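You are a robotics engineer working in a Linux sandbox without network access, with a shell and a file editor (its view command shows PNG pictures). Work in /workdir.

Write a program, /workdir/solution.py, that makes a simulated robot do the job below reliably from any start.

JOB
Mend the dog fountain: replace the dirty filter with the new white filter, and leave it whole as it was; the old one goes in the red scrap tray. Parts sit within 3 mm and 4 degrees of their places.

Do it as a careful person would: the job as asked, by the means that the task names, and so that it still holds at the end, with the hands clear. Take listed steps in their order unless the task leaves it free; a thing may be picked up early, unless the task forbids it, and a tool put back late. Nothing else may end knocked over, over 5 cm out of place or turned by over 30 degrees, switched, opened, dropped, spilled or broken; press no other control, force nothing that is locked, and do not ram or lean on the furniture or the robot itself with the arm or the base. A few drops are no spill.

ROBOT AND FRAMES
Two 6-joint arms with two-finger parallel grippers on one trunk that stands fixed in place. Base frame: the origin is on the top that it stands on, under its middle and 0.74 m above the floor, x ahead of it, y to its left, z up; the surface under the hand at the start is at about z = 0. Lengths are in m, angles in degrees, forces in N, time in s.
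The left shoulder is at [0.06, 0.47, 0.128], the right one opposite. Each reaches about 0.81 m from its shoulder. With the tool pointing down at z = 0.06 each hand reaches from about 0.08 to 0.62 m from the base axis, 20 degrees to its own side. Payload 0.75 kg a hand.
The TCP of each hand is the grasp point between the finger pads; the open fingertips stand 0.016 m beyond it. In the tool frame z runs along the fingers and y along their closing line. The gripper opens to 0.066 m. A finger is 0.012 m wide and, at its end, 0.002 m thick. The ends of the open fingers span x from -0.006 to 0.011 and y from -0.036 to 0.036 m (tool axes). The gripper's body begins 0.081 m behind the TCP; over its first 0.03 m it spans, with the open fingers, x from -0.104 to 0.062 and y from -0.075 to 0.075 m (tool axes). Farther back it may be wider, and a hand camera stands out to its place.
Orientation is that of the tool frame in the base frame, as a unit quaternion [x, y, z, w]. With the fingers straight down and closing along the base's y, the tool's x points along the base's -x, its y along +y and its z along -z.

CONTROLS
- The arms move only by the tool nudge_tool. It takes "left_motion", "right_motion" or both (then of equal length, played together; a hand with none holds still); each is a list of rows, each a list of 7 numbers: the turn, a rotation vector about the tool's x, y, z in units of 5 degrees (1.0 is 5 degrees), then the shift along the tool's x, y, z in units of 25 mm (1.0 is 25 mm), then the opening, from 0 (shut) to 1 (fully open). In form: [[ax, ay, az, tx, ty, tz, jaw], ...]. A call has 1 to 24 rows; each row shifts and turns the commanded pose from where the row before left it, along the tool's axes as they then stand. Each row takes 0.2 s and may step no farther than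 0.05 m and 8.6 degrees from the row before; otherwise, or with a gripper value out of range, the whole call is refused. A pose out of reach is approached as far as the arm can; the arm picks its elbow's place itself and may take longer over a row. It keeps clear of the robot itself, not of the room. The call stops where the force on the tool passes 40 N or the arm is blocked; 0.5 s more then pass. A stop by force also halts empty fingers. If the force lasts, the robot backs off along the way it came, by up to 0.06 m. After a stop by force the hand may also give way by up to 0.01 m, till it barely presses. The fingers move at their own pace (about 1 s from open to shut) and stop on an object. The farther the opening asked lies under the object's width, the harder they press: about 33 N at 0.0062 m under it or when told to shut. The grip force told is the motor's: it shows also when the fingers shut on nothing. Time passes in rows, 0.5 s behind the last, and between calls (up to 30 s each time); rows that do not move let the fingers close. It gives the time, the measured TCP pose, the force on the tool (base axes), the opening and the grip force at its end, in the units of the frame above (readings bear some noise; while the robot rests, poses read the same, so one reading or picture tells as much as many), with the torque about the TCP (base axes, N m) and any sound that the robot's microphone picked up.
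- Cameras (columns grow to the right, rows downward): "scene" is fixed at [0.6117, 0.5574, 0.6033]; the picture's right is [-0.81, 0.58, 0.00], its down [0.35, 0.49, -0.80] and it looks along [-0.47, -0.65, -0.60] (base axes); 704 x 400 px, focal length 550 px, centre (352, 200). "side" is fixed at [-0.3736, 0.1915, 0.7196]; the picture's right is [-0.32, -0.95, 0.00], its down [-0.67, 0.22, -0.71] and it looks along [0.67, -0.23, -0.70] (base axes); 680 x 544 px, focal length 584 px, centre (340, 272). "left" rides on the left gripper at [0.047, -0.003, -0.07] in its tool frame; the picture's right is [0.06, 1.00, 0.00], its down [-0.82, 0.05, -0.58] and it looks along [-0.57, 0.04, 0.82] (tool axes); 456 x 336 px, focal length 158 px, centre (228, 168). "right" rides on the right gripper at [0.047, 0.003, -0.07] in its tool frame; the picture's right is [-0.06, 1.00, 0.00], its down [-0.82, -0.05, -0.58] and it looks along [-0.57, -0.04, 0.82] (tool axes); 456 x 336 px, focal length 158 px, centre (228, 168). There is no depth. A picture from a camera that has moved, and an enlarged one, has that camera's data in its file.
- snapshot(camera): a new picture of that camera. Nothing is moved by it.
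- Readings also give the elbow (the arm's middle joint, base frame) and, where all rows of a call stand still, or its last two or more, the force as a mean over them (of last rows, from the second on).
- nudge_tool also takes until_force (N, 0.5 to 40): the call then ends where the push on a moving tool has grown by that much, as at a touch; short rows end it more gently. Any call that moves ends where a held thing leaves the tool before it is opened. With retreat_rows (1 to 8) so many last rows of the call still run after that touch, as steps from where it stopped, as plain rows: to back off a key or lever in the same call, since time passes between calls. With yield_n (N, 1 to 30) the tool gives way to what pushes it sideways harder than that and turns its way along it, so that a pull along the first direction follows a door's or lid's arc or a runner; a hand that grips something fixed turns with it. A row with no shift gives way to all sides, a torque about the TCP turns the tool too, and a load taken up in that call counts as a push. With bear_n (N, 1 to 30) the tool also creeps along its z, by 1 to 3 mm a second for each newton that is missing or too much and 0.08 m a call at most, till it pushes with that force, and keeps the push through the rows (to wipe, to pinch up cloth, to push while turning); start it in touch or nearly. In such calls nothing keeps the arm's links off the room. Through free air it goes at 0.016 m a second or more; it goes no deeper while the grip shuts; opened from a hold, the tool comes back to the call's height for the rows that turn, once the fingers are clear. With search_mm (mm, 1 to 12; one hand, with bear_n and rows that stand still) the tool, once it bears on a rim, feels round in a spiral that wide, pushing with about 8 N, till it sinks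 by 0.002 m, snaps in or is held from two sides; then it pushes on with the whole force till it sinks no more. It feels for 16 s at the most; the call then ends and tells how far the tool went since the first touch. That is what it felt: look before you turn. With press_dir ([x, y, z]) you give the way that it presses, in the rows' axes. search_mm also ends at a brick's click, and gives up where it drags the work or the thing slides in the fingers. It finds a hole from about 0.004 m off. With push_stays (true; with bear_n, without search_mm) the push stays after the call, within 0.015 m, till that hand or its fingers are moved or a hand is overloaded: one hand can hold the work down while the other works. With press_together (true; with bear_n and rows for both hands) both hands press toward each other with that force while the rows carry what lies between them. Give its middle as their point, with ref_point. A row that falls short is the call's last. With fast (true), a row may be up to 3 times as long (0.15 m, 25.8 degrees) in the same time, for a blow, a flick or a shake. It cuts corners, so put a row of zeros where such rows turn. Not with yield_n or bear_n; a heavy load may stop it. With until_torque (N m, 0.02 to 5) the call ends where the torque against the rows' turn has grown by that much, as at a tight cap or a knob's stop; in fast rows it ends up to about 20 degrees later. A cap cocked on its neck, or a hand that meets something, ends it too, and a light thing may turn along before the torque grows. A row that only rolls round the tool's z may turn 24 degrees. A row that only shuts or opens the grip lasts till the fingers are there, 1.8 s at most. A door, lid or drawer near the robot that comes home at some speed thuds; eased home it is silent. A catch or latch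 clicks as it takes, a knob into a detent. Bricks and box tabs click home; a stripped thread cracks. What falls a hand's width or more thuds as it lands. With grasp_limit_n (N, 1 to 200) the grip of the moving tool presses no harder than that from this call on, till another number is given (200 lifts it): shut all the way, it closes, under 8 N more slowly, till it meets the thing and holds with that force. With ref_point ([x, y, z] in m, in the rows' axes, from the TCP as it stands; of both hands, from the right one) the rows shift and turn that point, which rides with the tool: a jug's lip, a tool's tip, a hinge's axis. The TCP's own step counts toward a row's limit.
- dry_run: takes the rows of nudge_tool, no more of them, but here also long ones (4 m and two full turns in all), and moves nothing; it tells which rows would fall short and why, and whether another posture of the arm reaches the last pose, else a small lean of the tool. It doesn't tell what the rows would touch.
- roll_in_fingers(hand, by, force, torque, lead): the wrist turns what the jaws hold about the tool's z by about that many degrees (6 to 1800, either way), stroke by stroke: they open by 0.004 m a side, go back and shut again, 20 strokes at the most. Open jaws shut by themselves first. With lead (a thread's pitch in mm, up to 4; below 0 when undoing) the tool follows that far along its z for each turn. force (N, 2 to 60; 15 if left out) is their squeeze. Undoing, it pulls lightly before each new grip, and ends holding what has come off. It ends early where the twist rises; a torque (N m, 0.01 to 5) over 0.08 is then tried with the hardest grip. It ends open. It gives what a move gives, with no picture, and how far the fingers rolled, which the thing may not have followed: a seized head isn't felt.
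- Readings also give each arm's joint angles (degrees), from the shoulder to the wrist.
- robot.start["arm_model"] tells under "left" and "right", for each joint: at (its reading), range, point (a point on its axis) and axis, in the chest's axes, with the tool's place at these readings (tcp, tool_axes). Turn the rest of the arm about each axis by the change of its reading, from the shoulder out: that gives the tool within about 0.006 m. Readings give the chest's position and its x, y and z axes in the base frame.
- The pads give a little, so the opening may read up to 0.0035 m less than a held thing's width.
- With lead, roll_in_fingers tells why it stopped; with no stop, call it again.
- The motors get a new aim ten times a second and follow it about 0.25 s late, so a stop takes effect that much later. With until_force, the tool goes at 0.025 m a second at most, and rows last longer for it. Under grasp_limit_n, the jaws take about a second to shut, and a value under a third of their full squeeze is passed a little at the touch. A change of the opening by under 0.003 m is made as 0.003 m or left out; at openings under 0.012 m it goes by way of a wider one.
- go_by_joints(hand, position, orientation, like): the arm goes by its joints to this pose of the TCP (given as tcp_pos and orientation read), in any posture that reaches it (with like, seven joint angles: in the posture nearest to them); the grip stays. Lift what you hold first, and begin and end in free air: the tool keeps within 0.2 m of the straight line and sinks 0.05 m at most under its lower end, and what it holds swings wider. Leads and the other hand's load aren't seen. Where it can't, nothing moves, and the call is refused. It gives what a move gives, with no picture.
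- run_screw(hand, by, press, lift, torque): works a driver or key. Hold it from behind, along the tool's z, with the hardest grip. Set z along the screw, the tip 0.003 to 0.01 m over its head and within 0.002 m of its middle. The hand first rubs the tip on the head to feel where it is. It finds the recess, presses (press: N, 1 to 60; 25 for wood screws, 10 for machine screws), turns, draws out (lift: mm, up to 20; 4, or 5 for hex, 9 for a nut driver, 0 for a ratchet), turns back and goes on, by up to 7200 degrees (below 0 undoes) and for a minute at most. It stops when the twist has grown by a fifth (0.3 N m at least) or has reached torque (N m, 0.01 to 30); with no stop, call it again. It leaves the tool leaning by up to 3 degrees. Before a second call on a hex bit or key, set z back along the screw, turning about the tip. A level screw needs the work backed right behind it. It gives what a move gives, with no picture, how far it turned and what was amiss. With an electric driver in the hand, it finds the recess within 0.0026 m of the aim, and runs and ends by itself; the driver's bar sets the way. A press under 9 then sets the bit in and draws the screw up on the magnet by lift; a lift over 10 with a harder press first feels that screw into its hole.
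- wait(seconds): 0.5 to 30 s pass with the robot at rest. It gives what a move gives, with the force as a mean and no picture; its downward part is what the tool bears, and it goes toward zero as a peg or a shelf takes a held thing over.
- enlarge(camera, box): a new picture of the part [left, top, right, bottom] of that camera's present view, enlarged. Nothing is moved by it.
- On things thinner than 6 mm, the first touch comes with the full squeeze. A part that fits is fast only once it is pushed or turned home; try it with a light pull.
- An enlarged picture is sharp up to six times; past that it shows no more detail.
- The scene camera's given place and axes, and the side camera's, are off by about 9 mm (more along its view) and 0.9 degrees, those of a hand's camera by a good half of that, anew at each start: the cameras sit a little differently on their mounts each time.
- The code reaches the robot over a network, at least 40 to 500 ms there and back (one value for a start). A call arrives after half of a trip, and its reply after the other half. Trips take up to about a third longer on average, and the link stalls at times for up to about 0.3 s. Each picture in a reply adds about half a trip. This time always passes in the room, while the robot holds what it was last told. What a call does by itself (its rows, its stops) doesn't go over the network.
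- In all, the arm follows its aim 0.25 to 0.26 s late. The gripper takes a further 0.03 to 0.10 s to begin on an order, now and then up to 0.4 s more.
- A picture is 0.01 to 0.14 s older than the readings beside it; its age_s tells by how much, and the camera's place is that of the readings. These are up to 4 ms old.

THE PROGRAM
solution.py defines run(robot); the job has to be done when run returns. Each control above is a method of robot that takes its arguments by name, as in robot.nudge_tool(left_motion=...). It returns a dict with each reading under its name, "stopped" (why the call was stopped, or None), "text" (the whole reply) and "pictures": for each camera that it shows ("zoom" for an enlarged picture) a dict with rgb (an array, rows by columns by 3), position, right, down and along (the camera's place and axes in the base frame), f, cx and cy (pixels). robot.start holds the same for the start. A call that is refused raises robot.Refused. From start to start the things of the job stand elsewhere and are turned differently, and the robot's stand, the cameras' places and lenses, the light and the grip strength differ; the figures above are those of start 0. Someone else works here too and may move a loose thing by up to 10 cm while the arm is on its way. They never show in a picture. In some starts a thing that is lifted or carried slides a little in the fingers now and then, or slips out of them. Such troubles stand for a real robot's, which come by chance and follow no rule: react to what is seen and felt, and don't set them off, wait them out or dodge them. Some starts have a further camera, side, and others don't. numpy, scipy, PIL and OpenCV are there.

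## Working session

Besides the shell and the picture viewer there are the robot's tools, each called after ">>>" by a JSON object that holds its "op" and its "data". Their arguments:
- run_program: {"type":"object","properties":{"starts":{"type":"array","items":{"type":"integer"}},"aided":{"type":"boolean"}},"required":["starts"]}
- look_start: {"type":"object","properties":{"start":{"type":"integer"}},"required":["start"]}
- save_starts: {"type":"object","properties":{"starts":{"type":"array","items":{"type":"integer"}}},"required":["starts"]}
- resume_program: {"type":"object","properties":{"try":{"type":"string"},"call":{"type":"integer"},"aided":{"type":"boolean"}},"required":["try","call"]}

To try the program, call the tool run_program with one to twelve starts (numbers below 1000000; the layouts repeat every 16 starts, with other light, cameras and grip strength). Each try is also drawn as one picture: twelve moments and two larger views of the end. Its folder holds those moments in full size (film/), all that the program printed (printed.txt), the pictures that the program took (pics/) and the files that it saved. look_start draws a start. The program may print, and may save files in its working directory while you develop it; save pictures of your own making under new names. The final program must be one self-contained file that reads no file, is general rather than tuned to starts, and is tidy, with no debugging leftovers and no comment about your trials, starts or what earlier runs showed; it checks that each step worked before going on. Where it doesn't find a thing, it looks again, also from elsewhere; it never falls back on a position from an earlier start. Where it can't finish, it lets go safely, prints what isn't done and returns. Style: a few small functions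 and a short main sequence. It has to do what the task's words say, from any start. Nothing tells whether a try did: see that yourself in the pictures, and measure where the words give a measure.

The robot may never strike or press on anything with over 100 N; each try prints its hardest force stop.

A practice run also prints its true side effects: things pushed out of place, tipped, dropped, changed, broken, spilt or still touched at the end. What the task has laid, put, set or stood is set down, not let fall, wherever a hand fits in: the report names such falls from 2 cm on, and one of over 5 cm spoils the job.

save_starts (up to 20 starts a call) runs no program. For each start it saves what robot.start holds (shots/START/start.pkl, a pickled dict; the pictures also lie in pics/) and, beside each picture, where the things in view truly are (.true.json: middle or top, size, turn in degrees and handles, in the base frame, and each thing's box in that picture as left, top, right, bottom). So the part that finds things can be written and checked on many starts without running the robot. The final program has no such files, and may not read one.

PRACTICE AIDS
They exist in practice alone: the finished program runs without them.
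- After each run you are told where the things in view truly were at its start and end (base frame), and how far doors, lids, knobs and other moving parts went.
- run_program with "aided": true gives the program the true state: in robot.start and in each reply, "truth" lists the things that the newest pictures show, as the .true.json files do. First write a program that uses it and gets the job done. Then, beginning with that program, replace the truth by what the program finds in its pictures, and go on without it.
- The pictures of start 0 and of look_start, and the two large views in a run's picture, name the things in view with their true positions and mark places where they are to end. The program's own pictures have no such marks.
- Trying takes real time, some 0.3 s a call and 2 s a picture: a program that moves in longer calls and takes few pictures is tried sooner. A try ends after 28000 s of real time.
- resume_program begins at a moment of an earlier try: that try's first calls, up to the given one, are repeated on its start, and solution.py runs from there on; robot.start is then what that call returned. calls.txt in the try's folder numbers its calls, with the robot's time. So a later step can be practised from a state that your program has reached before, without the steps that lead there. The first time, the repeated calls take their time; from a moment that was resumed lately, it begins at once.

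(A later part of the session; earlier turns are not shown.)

```bash
cd /workdir/dev; cat p1b_find.py p2_hand.py
```

```text
def fit(view, part, guess, reach=0.004, slack=(0.01, 5)):
    """The best of fits from several starts near the guess, or None where the picture does not bear the part out."""
    random, best, start = np.random.default_rng(0), Pose(guess.foot, guess.axis), guess
    for _ in range(24):
        pose = fit_dish(view, start, reach) if part is DISH else fit_edges(view, part, start, guess, reach, slack)
        likely = -0.05 < pose.foot[2] < max(guess.foot[2], *part.levels) + 0.05 and angle(pose.axis, guess.axis) < 4 * slack[1]
        if likely and pose.score > best.score:
            best = pose
        if best.score > 0.82:
            break
        middle = best if best.score > 0.3 and random.random() < 0.6 else guess
        start = Pose(middle.foot + random.normal(0, 0.6 * reach, 3), unit(guess.axis + random.normal(0, np.radians(slack[1]) / 2, 3)))
    return best if best.score > 0.55 else None


# ---------------------------------------------------------------- searching the table

CELL = 0.003
GRID = np.stack(np.meshgrid(np.arange(-0.3, 0.8, CELL), np.arange(-0.8, 0.8, CELL), 0.0, indexing="ij"), -1)[:, :, 0]


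def colours(view):
    """Masks of the picture, judged against the wood of the table so that the camera's colour cast drops out."""
    r, g, b = np.moveaxis(view.image, 2, 0)
    tones = np.dstack([r - b, r - g, g])
    wooden = (r - b > 0.3) & (r - g < 0.5 * (r - b)) & (view.clear > 0)
    warm, red, light = np.moveaxis(tones - (np.median(tones[wooden], axis=0) if wooden.any() else 0), 2, 0)
    return {"wood": (abs(warm) < 0.17) & (abs(red) < 0.08) & (light > -0.9), "red": red - 0.5 * warm > 0.22,
            "warm": warm > -0.38, "cool": warm < -0.38, "pale": (warm < -0.38) & (light > -0.35)}


def from_above(view, image, height):
    """The image laid on a level plane, and where the view shows that plane."""
    points = GRID + height * UP
    pixels, rays = view.project(points), points - view.origin
    steep = (view.depth(points) > 0.02) & (rays[..., 2] < -0.35 * np.linalg.norm(rays, axis=2))
    return sample(np.float32(image), pixels), np.float32(steep & (sample(view.clear, pixels) > 0.99))


def band(inner, outer):
    """A ring-shaped kernel for the grid, and the direction of each of its cells."""
    ticks = np.arange(-int(outer / CELL), int(outer / CELL) + 1) * CELL
    places = ticks[:, None] + 1j * ticks
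    kernel = (abs(places) >= inner) & (abs(places) <= outer)
    return kernel / kernel.sum(), np.angle(places)


def coverage(view, mask, height, inner, outer):
    """For each cell of the grid, the share of a ring round it that the mask fills."""
    (laid, seen), (kernel, _) = from_above(view, mask, height), band(inner, outer)
    return cv2.filter2D(laid * seen, -1, kernel) / cv2.filter2D(seen, -1, kernel).clip(0.5)


def roundness(view, height, radius):
    """For each cell of the grid, the share of a circle round it that follows an edge."""
    image, seen = from_above(view, view.image, height)
    slope = sum(k * cv2.Sobel(cv2.GaussianBlur(image, (0, 0), 0.7), cv2.CV_32F, dx, 1 - dx) for k, dx in ((1, 0), (1j, 1)))
    edge = (slope ** 2).sum(2) / ((abs(slope) ** 2).sum(2) + 0.06) * seen
    kernel, direction = band(radius - CELL, radius + CELL)
    return sum(cv2.filter2D(np.float32(part), -1, kernel * wave(2 * direction))
               for part, wave in ((edge.real, np.cos), (edge.imag, np.sin)))


def candidates(view, part):
    """Poses at which a wide picture may show the part, the likeliest first."""
    mask, found = colours(view)[part.colour], []
    for level in part.levels:
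        height = level + 0.8 * part.height
        inside = coverage(view, mask, height, 0, 0.9 * part.radius)
        score = inside - coverage(view, mask, height, 1.2 * part.radius + 0.005, 1.5 * part.radius + 0.015)
        if part is not TRAY:
            score = (0.6 * score.clip(0) + roundness(view, height, part.radius)) * (inside > 0.5)
        for cell in zip(*np.nonzero((score == ndimage.maximum_filter(score, 21)) & (score > 0.45))):
            found.append(Pose(GRID[cell] + level * UP, UP, score[cell]))
    return sorted(found, key=lambda pose: -pose.score)


# ---------------------------------------------------------------- cameras and hands

TIP = np.array([0.004, 0.0, 0.016])     # middle of the fingertips, in the tool frame
TIP_CORNER = np.array([0.0095, 0.033, 0.016])
FINGER = MM * np.array([[11, -0.5, 17], [11, 3, 17], [-2, -0.5, 17], [20, 8, -28], [20, 50, -28],
                        [20, 50, -55], [-30, 50, -55], [-30, 3, -45]])
WRIST_LENGTH, ARM_REACH = 0.216, 0.58
HOVER, LOOKOUT, TRUNK_BERTH = 0.2, 0.33, 0.16


class Trouble(Exception):
    """A step did not work; it may be tried again."""


class Camera:
    """A fixed camera."""

    def __init__(self, robot, name):
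        self.robot, self.name, self.lens = robot, name, View(robot.start["pictures"][name])

    def mounted(self, view):
        return view

    def look(self, point=None, radius=0.0):
        """The whole picture, or a close-up of what lies within the radius round a point."""
        lens, size = self.mounted(self.lens), np.array(self.lens.image.shape[1::-1])
        share = 1.0 if point is None else max(2.3 * radius * lens.f / max(lens.depth(point), 0.01) / size[1], 1 / 6)
        if share > 0.8:
            return self.mounted(View(self.robot.snapshot(camera=self.name)["pictures"][self.name]))
        corner = np.clip(lens.project(point) - share * size / 2, 0, size * (1 - share))
        box = [int(v) for v in (*corner, *(corner + share * size))]
        return self.mounted(View(self.robot.enlarge(camera=self.name, box=box)["pictures"]["zoom"]))

    def measure(self, part, guess, **options):
        return fit(self.look(guess.at(part.height / 2), part.radius + 0.015), part, guess, **options)


class Hand(Camera):
    """One arm with its camera. Its places are those of the fingertips; its axes allow for the droop that was seen."""

    def __init__(self, robot, name):
        super().__init__(robot, name)
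        self.reading = robot.start
        self.shoulder = np.add(robot.start["chest position"], robot.start["arm_model"][name]["point"][1])
        self.jaw, self.lean, self.heard_snap = 1.0, 0.0, False
        self.held = None                    # the part in the fingers
        self.grip = None                    # and its pose in the tool frame
        self.droop = Rotation.identity()    # in the axes of the arm's upright plane
        self.mount = np.zeros(3)            # how far the camera sits from its given place
        self.camera = self.read_axes.inv().apply([self.lens.origin - self.tcp, *self.lens.axes])

    @property
    def tcp(self):
        return np.array(self.reading[f"{self.name}_tcp_pos"])

    @property
    def read_axes(self):
        return Rotation.from_quat(self.reading[f"{self.name}_orientation"])

    @property
    def opening(self):
        return self.reading[f"{self.name}_grip_width"]

    @property
    def lost_grip(self):
        return self.held is not None and self.opening < self.held.width - 0.008

    @property
    def axes(self):
        return self.correction(self.tcp) * self.read_axes

    @property
    def tip(self):
        return self.tcp + self.axes.apply(TIP)

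    @property
    def load(self):
        """The pose of the held part."""
        return Pose(self.tcp + self.axes.apply(self.grip.foot), self.axes.apply(self.grip.axis))

    def note_grip(self, pose):
        self.grip = Pose(*self.axes.inv().apply([pose.foot - self.tcp, pose.axis]))

    def facing(self, point):
        x, y, _ = point - self.shoulder
        return Rotation.from_euler("z", np.arctan2(y, x))

    def correction(self, point):
        return self.facing(point) * self.droop * self.facing(point).inv()

    def stance(self, point, lean):
        """Fingers down, closing across the arm, leaning away from the shoulder."""
        return self.facing(point) * Rotation.from_euler("y", 180 - lean, degrees=True)

    def lean_for(self, *points):
        """The least lean with which the hand can hover over all the points and work there."""
        for lean in range(0, 45, 3):
            backs = [-self.stance(point, lean).apply(UP) for point in points]
            wrists = [flat(point) + above + WRIST_LENGTH * back
                      for point, back in zip(points, backs) for above in (0.13 * UP, HOVER * back / back[2])]
            if np.linalg.norm(wrists - self.shoulder, axis=1).max() < ARM_REACH:
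                break
        return lean

    def rows(self, tip, axes, step):
        goal = tip - axes.apply(TIP)
        turn = (self.read_axes.inv() * self.correction(goal).inv() * axes).as_rotvec()
        count = int(max(np.linalg.norm(goal - self.tcp) / step, np.degrees(np.linalg.norm(turn)) / 6)) + 1
        on_the_way = self.read_axes * Rotation.from_rotvec(np.outer(np.arange(count), turn / count))
        return [[*map(float, np.degrees(turn) / 5 / count), *map(float, shift / 0.025 / count), self.jaw]
                for shift in on_the_way.inv().apply(goal - self.tcp)]

    def nudge(self, rows, **options):
        """Run rows; tells why they were stopped, if they were."""
        for first in range(0, len(rows), 24):
            self.reading = self.robot.nudge_tool(**{f"{self.name}_motion": rows[first:first + 24]}, **options)
            self.heard_snap |= any(line.startswith("heard") and "snap" in line for line in self.reading["text"].splitlines())
            if self.lost_grip:
                raise Trouble(f"the {self.held.name} slipped out of the fingers")
            if self.reading["stopped"]:
                return self.reading["stopped"]

    def move(self, tip, axes=None, within=0.02, step=0.03):
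        """Go in a straight line, then make up for what the soft joints fell short by."""
        axes = self.axes if axes is None else axes
        for _ in range(4):
            if reason := self.nudge(self.rows(tip, axes, step)):
                raise Trouble(f"the {self.name} arm was {reason}")
            if np.linalg.norm(self.tip - tip) < within:
                return
        if np.linalg.norm(self.tip - tip) > 0.02:
            raise Trouble(f"the {self.name} hand does not get to its place")

    def rise(self, height):
        if self.tip[2] < height - 0.01:
            self.move(flat(self.tip) + height * UP, step=0.015)

    def travel(self, tip, axes):
        """Move, giving the robot's trunk a berth."""
        way = tip - self.tip
        share = -flat(self.tip) @ way / max(flat(way) @ way, 1e-9)
        nearest = self.tip + share * way
        if 0.1 < share < 0.9 and np.linalg.norm(flat(nearest)) < TRUNK_BERTH - 0.01:
            turn = Rotation.from_rotvec(share * (axes * self.axes.inv()).as_rotvec())
            self.move(TRUNK_BERTH * unit(flat(nearest)) + nearest[2] * UP, turn * self.axes)
        self.move(tip, axes)

    def hover(self, point):
        """Go where the camera has a free view of a point on the table."""
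        beyond, lean = (0.05, self.lean + 6) if self.held else (0.0, self.lean)
        axes = self.stance(point, lean)
        tip = flat(point) - axes.apply([beyond, 0, HOVER / np.cos(np.radians(lean))])
        if np.linalg.norm(tip - self.tip) > 0.02 or (axes * self.axes.inv()).magnitude() > 0.08:
            self.rise(HOVER)
            self.travel(tip, axes)

    def look_out(self, heading):
        """Go high up near the shoulder, facing so many degrees toward the robot's other side."""
        out = Rotation.from_euler("z", -np.sign(self.shoulder[1]) * heading, degrees=True).apply([0.24, 0, 0])
        tip = flat(self.shoulder) + out + LOOKOUT * UP
        if np.linalg.norm(tip - self.tip) > 0.03:
            self.rise(HOVER)
            self.travel(tip, self.stance(tip, 14))

    def holding_at(self, foot):
        """The fingertips' place and the axes that stand the held part upright at a point."""
        axes = self.stance(foot, self.lean)
        axes = swing(axes.apply(self.grip.axis), UP) * axes
        return foot + axes.apply(TIP - self.grip.foot), axes

    def set_jaw(self, jaw):
        self.jaw = jaw
        self.nudge([[0, 0, 0, 0, 0, 0, jaw]])

    def mounted(self, view):
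        view.origin = self.tcp + self.axes.apply(self.camera[0] + self.mount)
        view.axes = self.axes.apply(self.camera[1:])
        for side in (-1, 1):
            view.hide(self.tcp + self.axes.apply((FINGER + [0, self.opening / 2, 0]) * [1, side, 1]))
        return view

    def look_past_load(self):
        """A wide picture of what lies beyond the held part; notes how that part now sits in the fingers."""
        view = self.look()
        if self.held:
            self.note_grip(fit(view, self.held, self.load, slack=(0.01, 12)) or self.load)
            view.hide(self.held.cloud(self.load))
        return view

    def level_by(self, pose):
        """Learn the droop from the seen pose of a part that stands level, and return that pose put right."""
        turn, facing = swing(pose.axis, UP), self.facing(self.tcp)
        self.droop = facing.inv() * turn * facing * self.droop
        return Pose(self.tcp + turn.apply(pose.foot - self.tcp), UP, pose.score)

    def find_fingertips(self):
        """Learn where the camera sits from the open fingertips, seen against something lighter."""
        corners = self.tcp + self.axes.apply(TIP_CORNER * [[1, -1, 1], [1, 1, 1]])
        view = self.look(corners.mean(0), 0.036)
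        grey, expected = view.image.mean(2), view.project(corners)
        dark = grey < np.mean([np.median(grey[view.clear == 0]), np.median(grey[:int(expected[:, 1].min())])])
        labels, _ = ndimage.label(ndimage.binary_opening(dark, iterations=2))
        rows, columns = np.indices(grey.shape)
        pixels = []
        for side, corner in zip((-1, 1), expected):
            near = np.hypot(columns - corner[0], rows - corner[1]) < 0.2 * view.f
            near &= side * (columns - expected[:, 0].mean()) > 0
            finger = near & (labels == np.bincount(labels[near & (view.clear == 0)], minlength=2)[1:].argmax() + 1)
            row, column = np.unravel_index(np.argmax(np.where(finger, -0.8 * side * columns - rows, -np.inf)), grey.shape)
            pixels.append([column, row])
        across = np.cross(view.rays(np.array(pixels))[:, None], np.eye(3)).reshape(6, 3)
        wanted = (across.reshape(2, 3, 3) @ (corners - view.origin)[:, :, None]).ravel()
        shift = np.linalg.lstsq(across, wanted, rcond=None)[0]
        mount = self.mount + self.axes.inv().apply(shift)
        if np.linalg.norm(across @ shift - wanted) < 0.0012 and np.linalg.norm(mount) < 0.025:
            self.mount = mount
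```

```bash
cd /workdir/dev; cat p3_job.py; cat hooks.py
```

```text
# ---------------------------------------------------------------- the workplace

HEADINGS = (85, 25)
ROUGH = dict(reach=0.012, slack=(0.03, 12))


class Bench:
    """The robot, and what it has seen of the table."""

    def __init__(self, robot):
        self.hands = [Hand(robot, name) for name in ("left", "right")]
        self.cameras = [Camera(robot, name) for name in ("scene", "side") if name in robot.start["pictures"]]
        self.places = {}    # where each part was last seen or put
        self.bare = None    # the cells of the grid that are bare table

    def place(self, part):
        if part not in self.places:
            self.search(part)
        return self.places[part].foot

    def sight(self, camera, part):
        """Look the part up in a wide picture and bear it out in a close-up."""
        view = camera.look_past_load() if isinstance(camera, Hand) else camera.look()
        for guess in candidates(view, part)[:6]:
            if pose := guess if part is TRAY else camera.measure(part, guess, **ROUGH):
                return pose

    def viewpoints(self, hands):
        yield from self.cameras
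        for hand in hands:
            for heading in HEADINGS:
                hand.look_out(heading)
                yield hand

    def search(self, part):
        for camera in self.viewpoints(self.hands):
            if pose := self.sight(camera, part):
                self.places[part] = pose
                return
        raise Trouble(f"the {part.name} is nowhere to be seen")

    def hand_for(self, *parts):
        """The hand that best reaches all these parts; the other one gets out of the way."""
        points = [self.place(part) for part in parts]
        hand, other = sorted(self.hands, key=lambda hand: max(gap(hand.shoulder, point) for point in points))
        other.look_out(0)
        hand.lean = hand.lean_for(*points)
        return hand

    def approach(self, hand, part):
        """Hover over the part and measure it; look round for it if it has gone."""
        for _ in range(4):
            hand.lean = max(hand.lean, hand.lean_for(self.place(part)))
            hand.hover(self.place(part))
            guess = self.places[part]
            pose = part is not TRAY and hand.measure(part, guess, **ROUGH) or self.sight(hand, part)
            if not pose:
                self.search(part)
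                continue
            self.places[part] = pose
            if gap(pose.foot, guess.foot) < 0.035:
                return pose
        raise Trouble(f"the {part.name} can't be made out from above")

    def survey(self, hand, part):
        """Measure the dish or the open bowl of the fountain closely, and true up the hand's camera by it."""
        pose = self.approach(hand, part)
        hand.find_fingertips()
        pose = hand.measure(part, pose, reach=0.008, slack=(0.02, 10))
        if not pose or pose.score < 0.68:
            raise Trouble(f"the {part.name} can't be seen clearly")
        pose = self.places[part] = hand.level_by(pose)
        self.places[OPEN_BOWL] = Pose(pose.at(-part.seat))
        return pose

    def free_spot(self, hand, part):
        """A bare place near the fountain, with room for the part and the hand."""
        if self.bare is None:
            views = (camera.look() for camera in self.viewpoints([hand]))
            self.bare = np.any([np.prod(from_above(view, colours(view)["wood"], 0), axis=0) > 0.5 for view in views], axis=0)
        room = ndimage.distance_transform_edt(ndimage.binary_closing(self.bare, iterations=2)) * CELL
        for other, pose in self.places.items():
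            berth = {OPEN_BOWL: 0.11, NEW_FILTER: 0.1, TRAY: 0.085}.get(other, other.radius - 0.02)
            if other is not part:
                room = np.minimum(room, gap(GRID, pose.foot) - berth)
        reach = gap(GRID, hand.shoulder)
        room *= (0.22 < reach) & (reach < 0.5) & (np.linalg.norm(GRID, axis=2) > TRUNK_BERTH)
        worth = room.clip(None, max(0.09, part.radius + 0.04)) - 0.06 * gap(GRID, self.place(OPEN_BOWL))
        best = np.unravel_index(np.argmax(np.where(room > part.radius + 0.015, worth, -1)), room.shape)
        if room[best] <= part.radius + 0.015:
            raise Trouble(f"there is no room to put the {part.name} down")
        return GRID[best]


# ---------------------------------------------------------------- handling

def grip(bench, hand, part, hold, width):
    """Close in on the part, looking again on the way, and shut the fingers at a height over its underside."""
    pose = bench.approach(hand, part)
    top = SPOUT_TOP - DISH.seat if part is DISH else part.height
    for height, within, reach in ((top + 0.02, 0.005, 0.01), (hold + 0.004, 0.003, 0.004), (hold, 0.002, None)):
        hand.move(pose.at(height), swing(UP, pose.axis) * hand.stance(pose.foot, hand.lean), within, 0.015)
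        if reach and not (pose := hand.measure(part, pose, reach=reach)):
            raise Trouble(f"the {part.name} is no longer where it was")
    bench.places[part] = pose
    hand.set_jaw(0.0)
    if abs(hand.opening - width) > 0.005:
        raise Trouble(f"the fingers did not get hold of the {part.name}")
    return pose


def pick_up(bench, hand, part):
    """Grip the part and draw it off along its axis."""
    pose = grip(bench, hand, part, part.hold, part.width)
    hand.held = part
    hand.note_grip(pose)
    hand.look_past_load()
    tip, axes = hand.tip, hand.axes
    for height in (0.012, 0.03):
        hand.move(tip + height * pose.axis, axes, step=0.005)


def carry(hand, spot, height):
    """Take the held part to over a spot, with its underside at a height."""
    hand.rise(hand.tip[2] + height - hand.load.foot[2])
    hand.travel(*hand.holding_at(flat(spot) + height * UP))
    hand.look_past_load()


def lower(hand, spot, force):
    """Lower the held part toward a spot till it bears on something; tells whether it got there."""
    for _ in range(3):
        before = hand.tip[2]
        hand.nudge(hand.rows(*hand.holding_at(spot - 0.02 * UP), 0.003), until_force=force)
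        if hand.load.foot[2] < spot[2] + 0.005 or before - hand.tip[2] < 0.0015:
            break
    return hand.load.foot[2] < spot[2] + 0.008


def let_go(bench, hand):
    if hand.held:
        bench.places[hand.held], hand.held = hand.load, None
    hand.set_jaw(1.0)
    hand.move(hand.tip + 0.03 * UP, step=0.008)


def set_down(bench, hand, spot):
    hand.move(*hand.holding_at(spot + 0.03 * UP), within=0.005)
    if not lower(hand, spot, 6):
        raise Trouble(f"something lies where the {hand.held.name} was to go")
    let_go(bench, hand)


def line_up(hand, base_part, base, height, within):
    """Bring the held part over the axis of another by sight, and return that one's pose."""
    for _ in range(3):
        hand.move(*hand.holding_at(base.at(height)), within, 0.005)
        if seen := fit(hand.look_past_load(), base_part, base, slack=(0.004, 1.5)):
            base = Pose(seen.foot)
        if gap(base.foot, hand.load.foot) < within + 0.0005:
            break
    return base


def put_on_peg(hand, base_part, base, peg):
    """Lower the held part over a peg to its seat, feeling for the peg if it catches."""
    over, seat = peg - base_part.seat, hand.held.seat - base_part.seat
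    carry(hand, base.foot, base.at(over)[2] + 0.018)
    base = line_up(hand, base_part, base, over + 0.013, 0.003)
    hand.heard_snap = False
    for _ in range(2):
        base = line_up(hand, base_part, base, over + 0.005, 0.0015)
        if lower(hand, base.at(seat), 13):
            return base
        hand.nudge([[0, 0, 0, 0, 0, 0, 0]] * 3, bear_n=8, search_mm=4, press_dir=hand.axes.inv().apply(-UP).tolist())
        if lower(hand, base.at(seat), 13):
            return base
    raise Trouble(f"the {hand.held.name} does not go on")


def press_home(hand):
    """Push what is gripped straight down till it snaps in."""
    for force in (21, 30):
        hand.nudge(hand.rows(hand.tip - 0.047 * UP, hand.axes, 0.002), until_force=force)
        if hand.heard_snap:
            return


# ---------------------------------------------------------------- the steps

def size_up(bench):
    for hand in bench.hands:
        hand.look_out(0)
    for part in (NEW_FILTER, TRAY):
        bench.search(part)
    hand = bench.hand_for(DISH)
    dish = bench.survey(hand, DISH)
    for part in (BELL, OLD_FILTER):
        bench.places[part] = Pose(dish.at(part.seat - DISH.seat))


def take_off(bench, part):
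    hand = bench.hand_for(part, OPEN_BOWL)
    table = bench.place(OPEN_BOWL)[2]
    if part is BELL:
        spot = bench.free_spot(hand, DISH)
        dish, bench.places[DISH] = bench.places[DISH], Pose(spot)
        spot = bench.free_spot(hand, BELL)
        bench.places[DISH] = dish
    else:
        spot = bench.free_spot(hand, DISH)
    pick_up(bench, hand, part)
    carry(hand, spot, table + (SPOUT_TOP if part is BELL else STEM_TOP) + 0.02)
    set_down(bench, hand, spot + table * UP)


def scrap_old_filter(bench):
    hand = bench.hand_for(OLD_FILTER, TRAY, OPEN_BOWL)
    table = bench.survey(hand, OPEN_BOWL).foot[2]
    pick_up(bench, hand, OLD_FILTER)
    tray = bench.approach(hand, TRAY)
    carry(hand, tray.foot, 0.08)
    set_down(bench, hand, flat(tray.foot) + (table + TRAY_FLOOR) * UP)
    if gap(bench.approach(hand, OLD_FILTER).foot, bench.approach(hand, TRAY).foot) > 0.04:
        raise Trouble("the dirty filter is not in the tray")


def put_in(bench, part):
    base_part, peg = (DISH, SPOUT_TOP) if part is BELL else (OPEN_BOWL, STEM_TOP)
    hand = bench.hand_for(part, base_part)
    base = bench.survey(hand, base_part)
    pick_up(bench, hand, part)
    home = put_on_peg(hand, base_part, base, peg).at(part.seat - base_part.seat)
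    if part is BELL:
        press_home(hand)
    let_go(bench, hand)
    pose = bench.approach(hand, part)
    if abs(pose.foot[2] - home[2]) > 0.004 or gap(pose.foot, home) > 0.01 or angle(pose.axis, UP) > 5:
        raise Trouble(f"the {part.name} does not sit in its place")


def press_spout(bench):
    hand = bench.hand_for(DISH)
    grip(bench, hand, DISH, SPOUT_HOLD, SPOUT_WIDTH)
    hand.heard_snap = False
    press_home(hand)
    let_go(bench, hand)


def recover(bench):
    """Free the hands after a step went wrong."""
    for hand in bench.hands:
        if hand.lost_grip:
            bench.places[hand.held], hand.held = Pose(flat(hand.load.foot)), None
        if hand.held:
            table = bench.place(OPEN_BOWL)[2]
            spot = bench.free_spot(hand, hand.held)
            carry(hand, spot, table + SPOUT_TOP + 0.02)
            set_down(bench, hand, spot + table * UP)
        elif hand.jaw < 1:
            hand.set_jaw(1.0)
        hand.rise(HOVER)


def attempt(bench, step, *parts):
    for _ in range(6):
        try:
            recover(bench)
            step(bench, *parts)
            return True
        except Trouble as trouble:
            print(f"Trouble: {trouble}.")
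    return False


STEPS = [("find the fountain, the white filter and the tray", size_up),
         ("take the bell off", take_off, BELL),
         ("take the dish off", take_off, DISH),
         ("put the dirty filter in the tray", scrap_old_filter),
         ("put the white filter in", put_in, NEW_FILTER),
         ("put the dish back", put_in, DISH),
         ("press the spout home", press_spout),
         ("press the bell back on", put_in, BELL)]


def withdraw(bench):
    for hand in bench.hands:
        hand.look_out(0)


def run(robot):
    bench = Bench(robot)
    for done, (_, *step) in enumerate(STEPS):
        if not attempt(bench, *step):
            print("Not done:", "; ".join(name for name, *_ in STEPS[done:]))
            break
    attempt(bench, withdraw)


# ---- development hooks
import pickle, traceback, time
np.set_printoptions(precision=1, suppress=True, linewidth=200)
Pose.__repr__ = lambda p: f"{np.round(p.foot*1000,1)} ax{np.round(np.degrees(p.axis[:2]),1)} s{p.score:.2f}"
Part.__repr__ = lambda p: p.name
Hand.__repr__ = Camera.__repr__ = lambda p: p.name
Bench.__repr__ = lambda p: ''
STATE = {'n': 0, 't': 0, 'truth': {}, 'recs': [], 'pic': None, 'lines': [], 'rep': None}
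def log(*a): STATE['lines'].append(f"[{STATE['n']} {STATE['t']:.0f}s] " + ' '.join(map(str, a)))
def say(*a): log(*a); print(STATE['lines'][-1][:230])
NAMES = {'bell': 'fountain bell', 'dish': 'fountain drinking dish', 'bowl': 'dog fountain bowl', 'white filter': 'white filter', 'dirty filter': 'dirty filter'}
def truths(): return ' '.join(f"{k.split()[0] if 'filter' in k else k.split()[-1]}={np.round(np.array(t['centre'])*1000).astype(int).tolist()}/{t.get('tilt')}" for k, t in STATE['truth'].items() if k in list(NAMES.values()) + ['fountain spout', 'red scrap tray'])
def recorded(f):
    def g(view, part, guess, *a, **k):
        result = f(view, part, guess, *a, **k); pose = result or Pose(guess.foot, guess.axis)
        t = STATE['truth'].get(NAMES[part.name]); extra = ''
        if t: extra = f"-true {np.round((pose.at(t['size'][2]/2)-t['centre'])*1000,1)} tilt {t['tilt']}"
        log(f'      fit#{len(STATE["recs"])}', part.name, pose, 'moved', (pose.foot - guess.foot) * 1000, extra)
        STATE['recs'].append(dict(n=STATE['n'], part=part.name, rings=len(part.rings), guess=(guess.foot, guess.axis), pose=(pose.foot, pose.axis, pose.score), truth=dict(STATE['truth']), args=(a, k),
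            origin=view.origin, axes=view.axes, f=view.f, centre=view.centre, clear=np.packbits(view.clear > 0), png=cv2.imencode('.png', STATE['pic'][..., ::-1])[1]))
        return result
    return g
fit = recorded(fit)
def traced(f, after=None):
    def g(*a, **k):
        log('>', f.__name__, *[x * 1000 if isinstance(x, np.ndarray) else x for x in a])
        r = f(*a, **k)
        if after: log('<', f.__name__, after(r, *a))
        return r
    return g
force = lambda h: h.reading[h.name + '_contact_force']
for _n, _a in dict(pick_up=lambda r, b, h, p: (h.grip, h.opening, h.lean), lower=lambda r, h, s, *a: ((h.load.foot - s) * 1000, force(h)), put_on_peg=None, press_home=lambda r, h: (h.heard_snap, force(h)), line_up=lambda r, h, *a: (r.foot - h.load.foot) * 1000, carry=lambda r, h, *a: (h.grip, h.opening),
                   let_go=lambda *a: truths()).items():
    globals()[_n] = traced(globals()[_n], _a)
for _n, _a in dict(search=lambda r, b, p: b.places[p], sight=lambda r, *a: r, free_spot=lambda r, *a: r * 1000, survey=lambda r, b, h, p: (r, h.mount * 1000, h.droop.as_rotvec(degrees=True))).items():
    setattr(Bench, _n, traced(getattr(Bench, _n), _a))
def _trouble(self, text): Exception.__init__(self, text); say('TROUBLE', text); say(truths())
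Trouble.__init__ = _trouble
class Spy:
    def __init__(s, r): s.r = r; s.start = r.start; s.Refused = r.Refused; s.note(r.start)
    def note(s, rep):
        STATE['t'] = rep.get('t', STATE['t'])
        for t in rep.get('truth', []): STATE['truth'][t['name']] = t
        for p in rep.get('pictures', {}).values(): STATE['pic'] = p['rgb']
    def __getattr__(s, k):
        def f(**kw):
            rep = getattr(s.r, k)(**kw); STATE['n'] += 1; s.note(rep)
            if k == 'nudge_tool':
                h = 'left' if 'left_motion' in kw else 'right'; m = np.array(kw[h + '_motion'])
                log('        .', h[0], len(m), m[:, 3:6].sum(0) * 25, '->', np.array(rep[h + '_tcp_pos']) * 1000, rep[h + '_contact_force'], rep[h + '_grip_width'], kw.get('until_force', ''))
            if rep.get('stopped'): (log if 'as was asked' in rep['stopped'] else say)('STOPPED', rep['stopped'][:150])
            for l in rep.get('text', '').splitlines():
                if any(w in l for w in ('heard', 'slid', 'short')): (log if l in ('heard: pop', 'heard: snap', 'heard: snap, snap') else say)('TEXT', l)
            return rep
        return f
_run = run
def run(robot):
    try: _run(Spy(robot))
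    except Exception: print(traceback.format_exc()[-900:])
    print('sounds:', [l.split('heard: ')[1] for l in STATE['lines'] if 'heard: ' in l])
    open('log.txt', 'w').write('\n'.join(STATE['lines']) + '\n')
    pickle.dump(STATE['recs'], open('recs.pkl', 'wb'))
```

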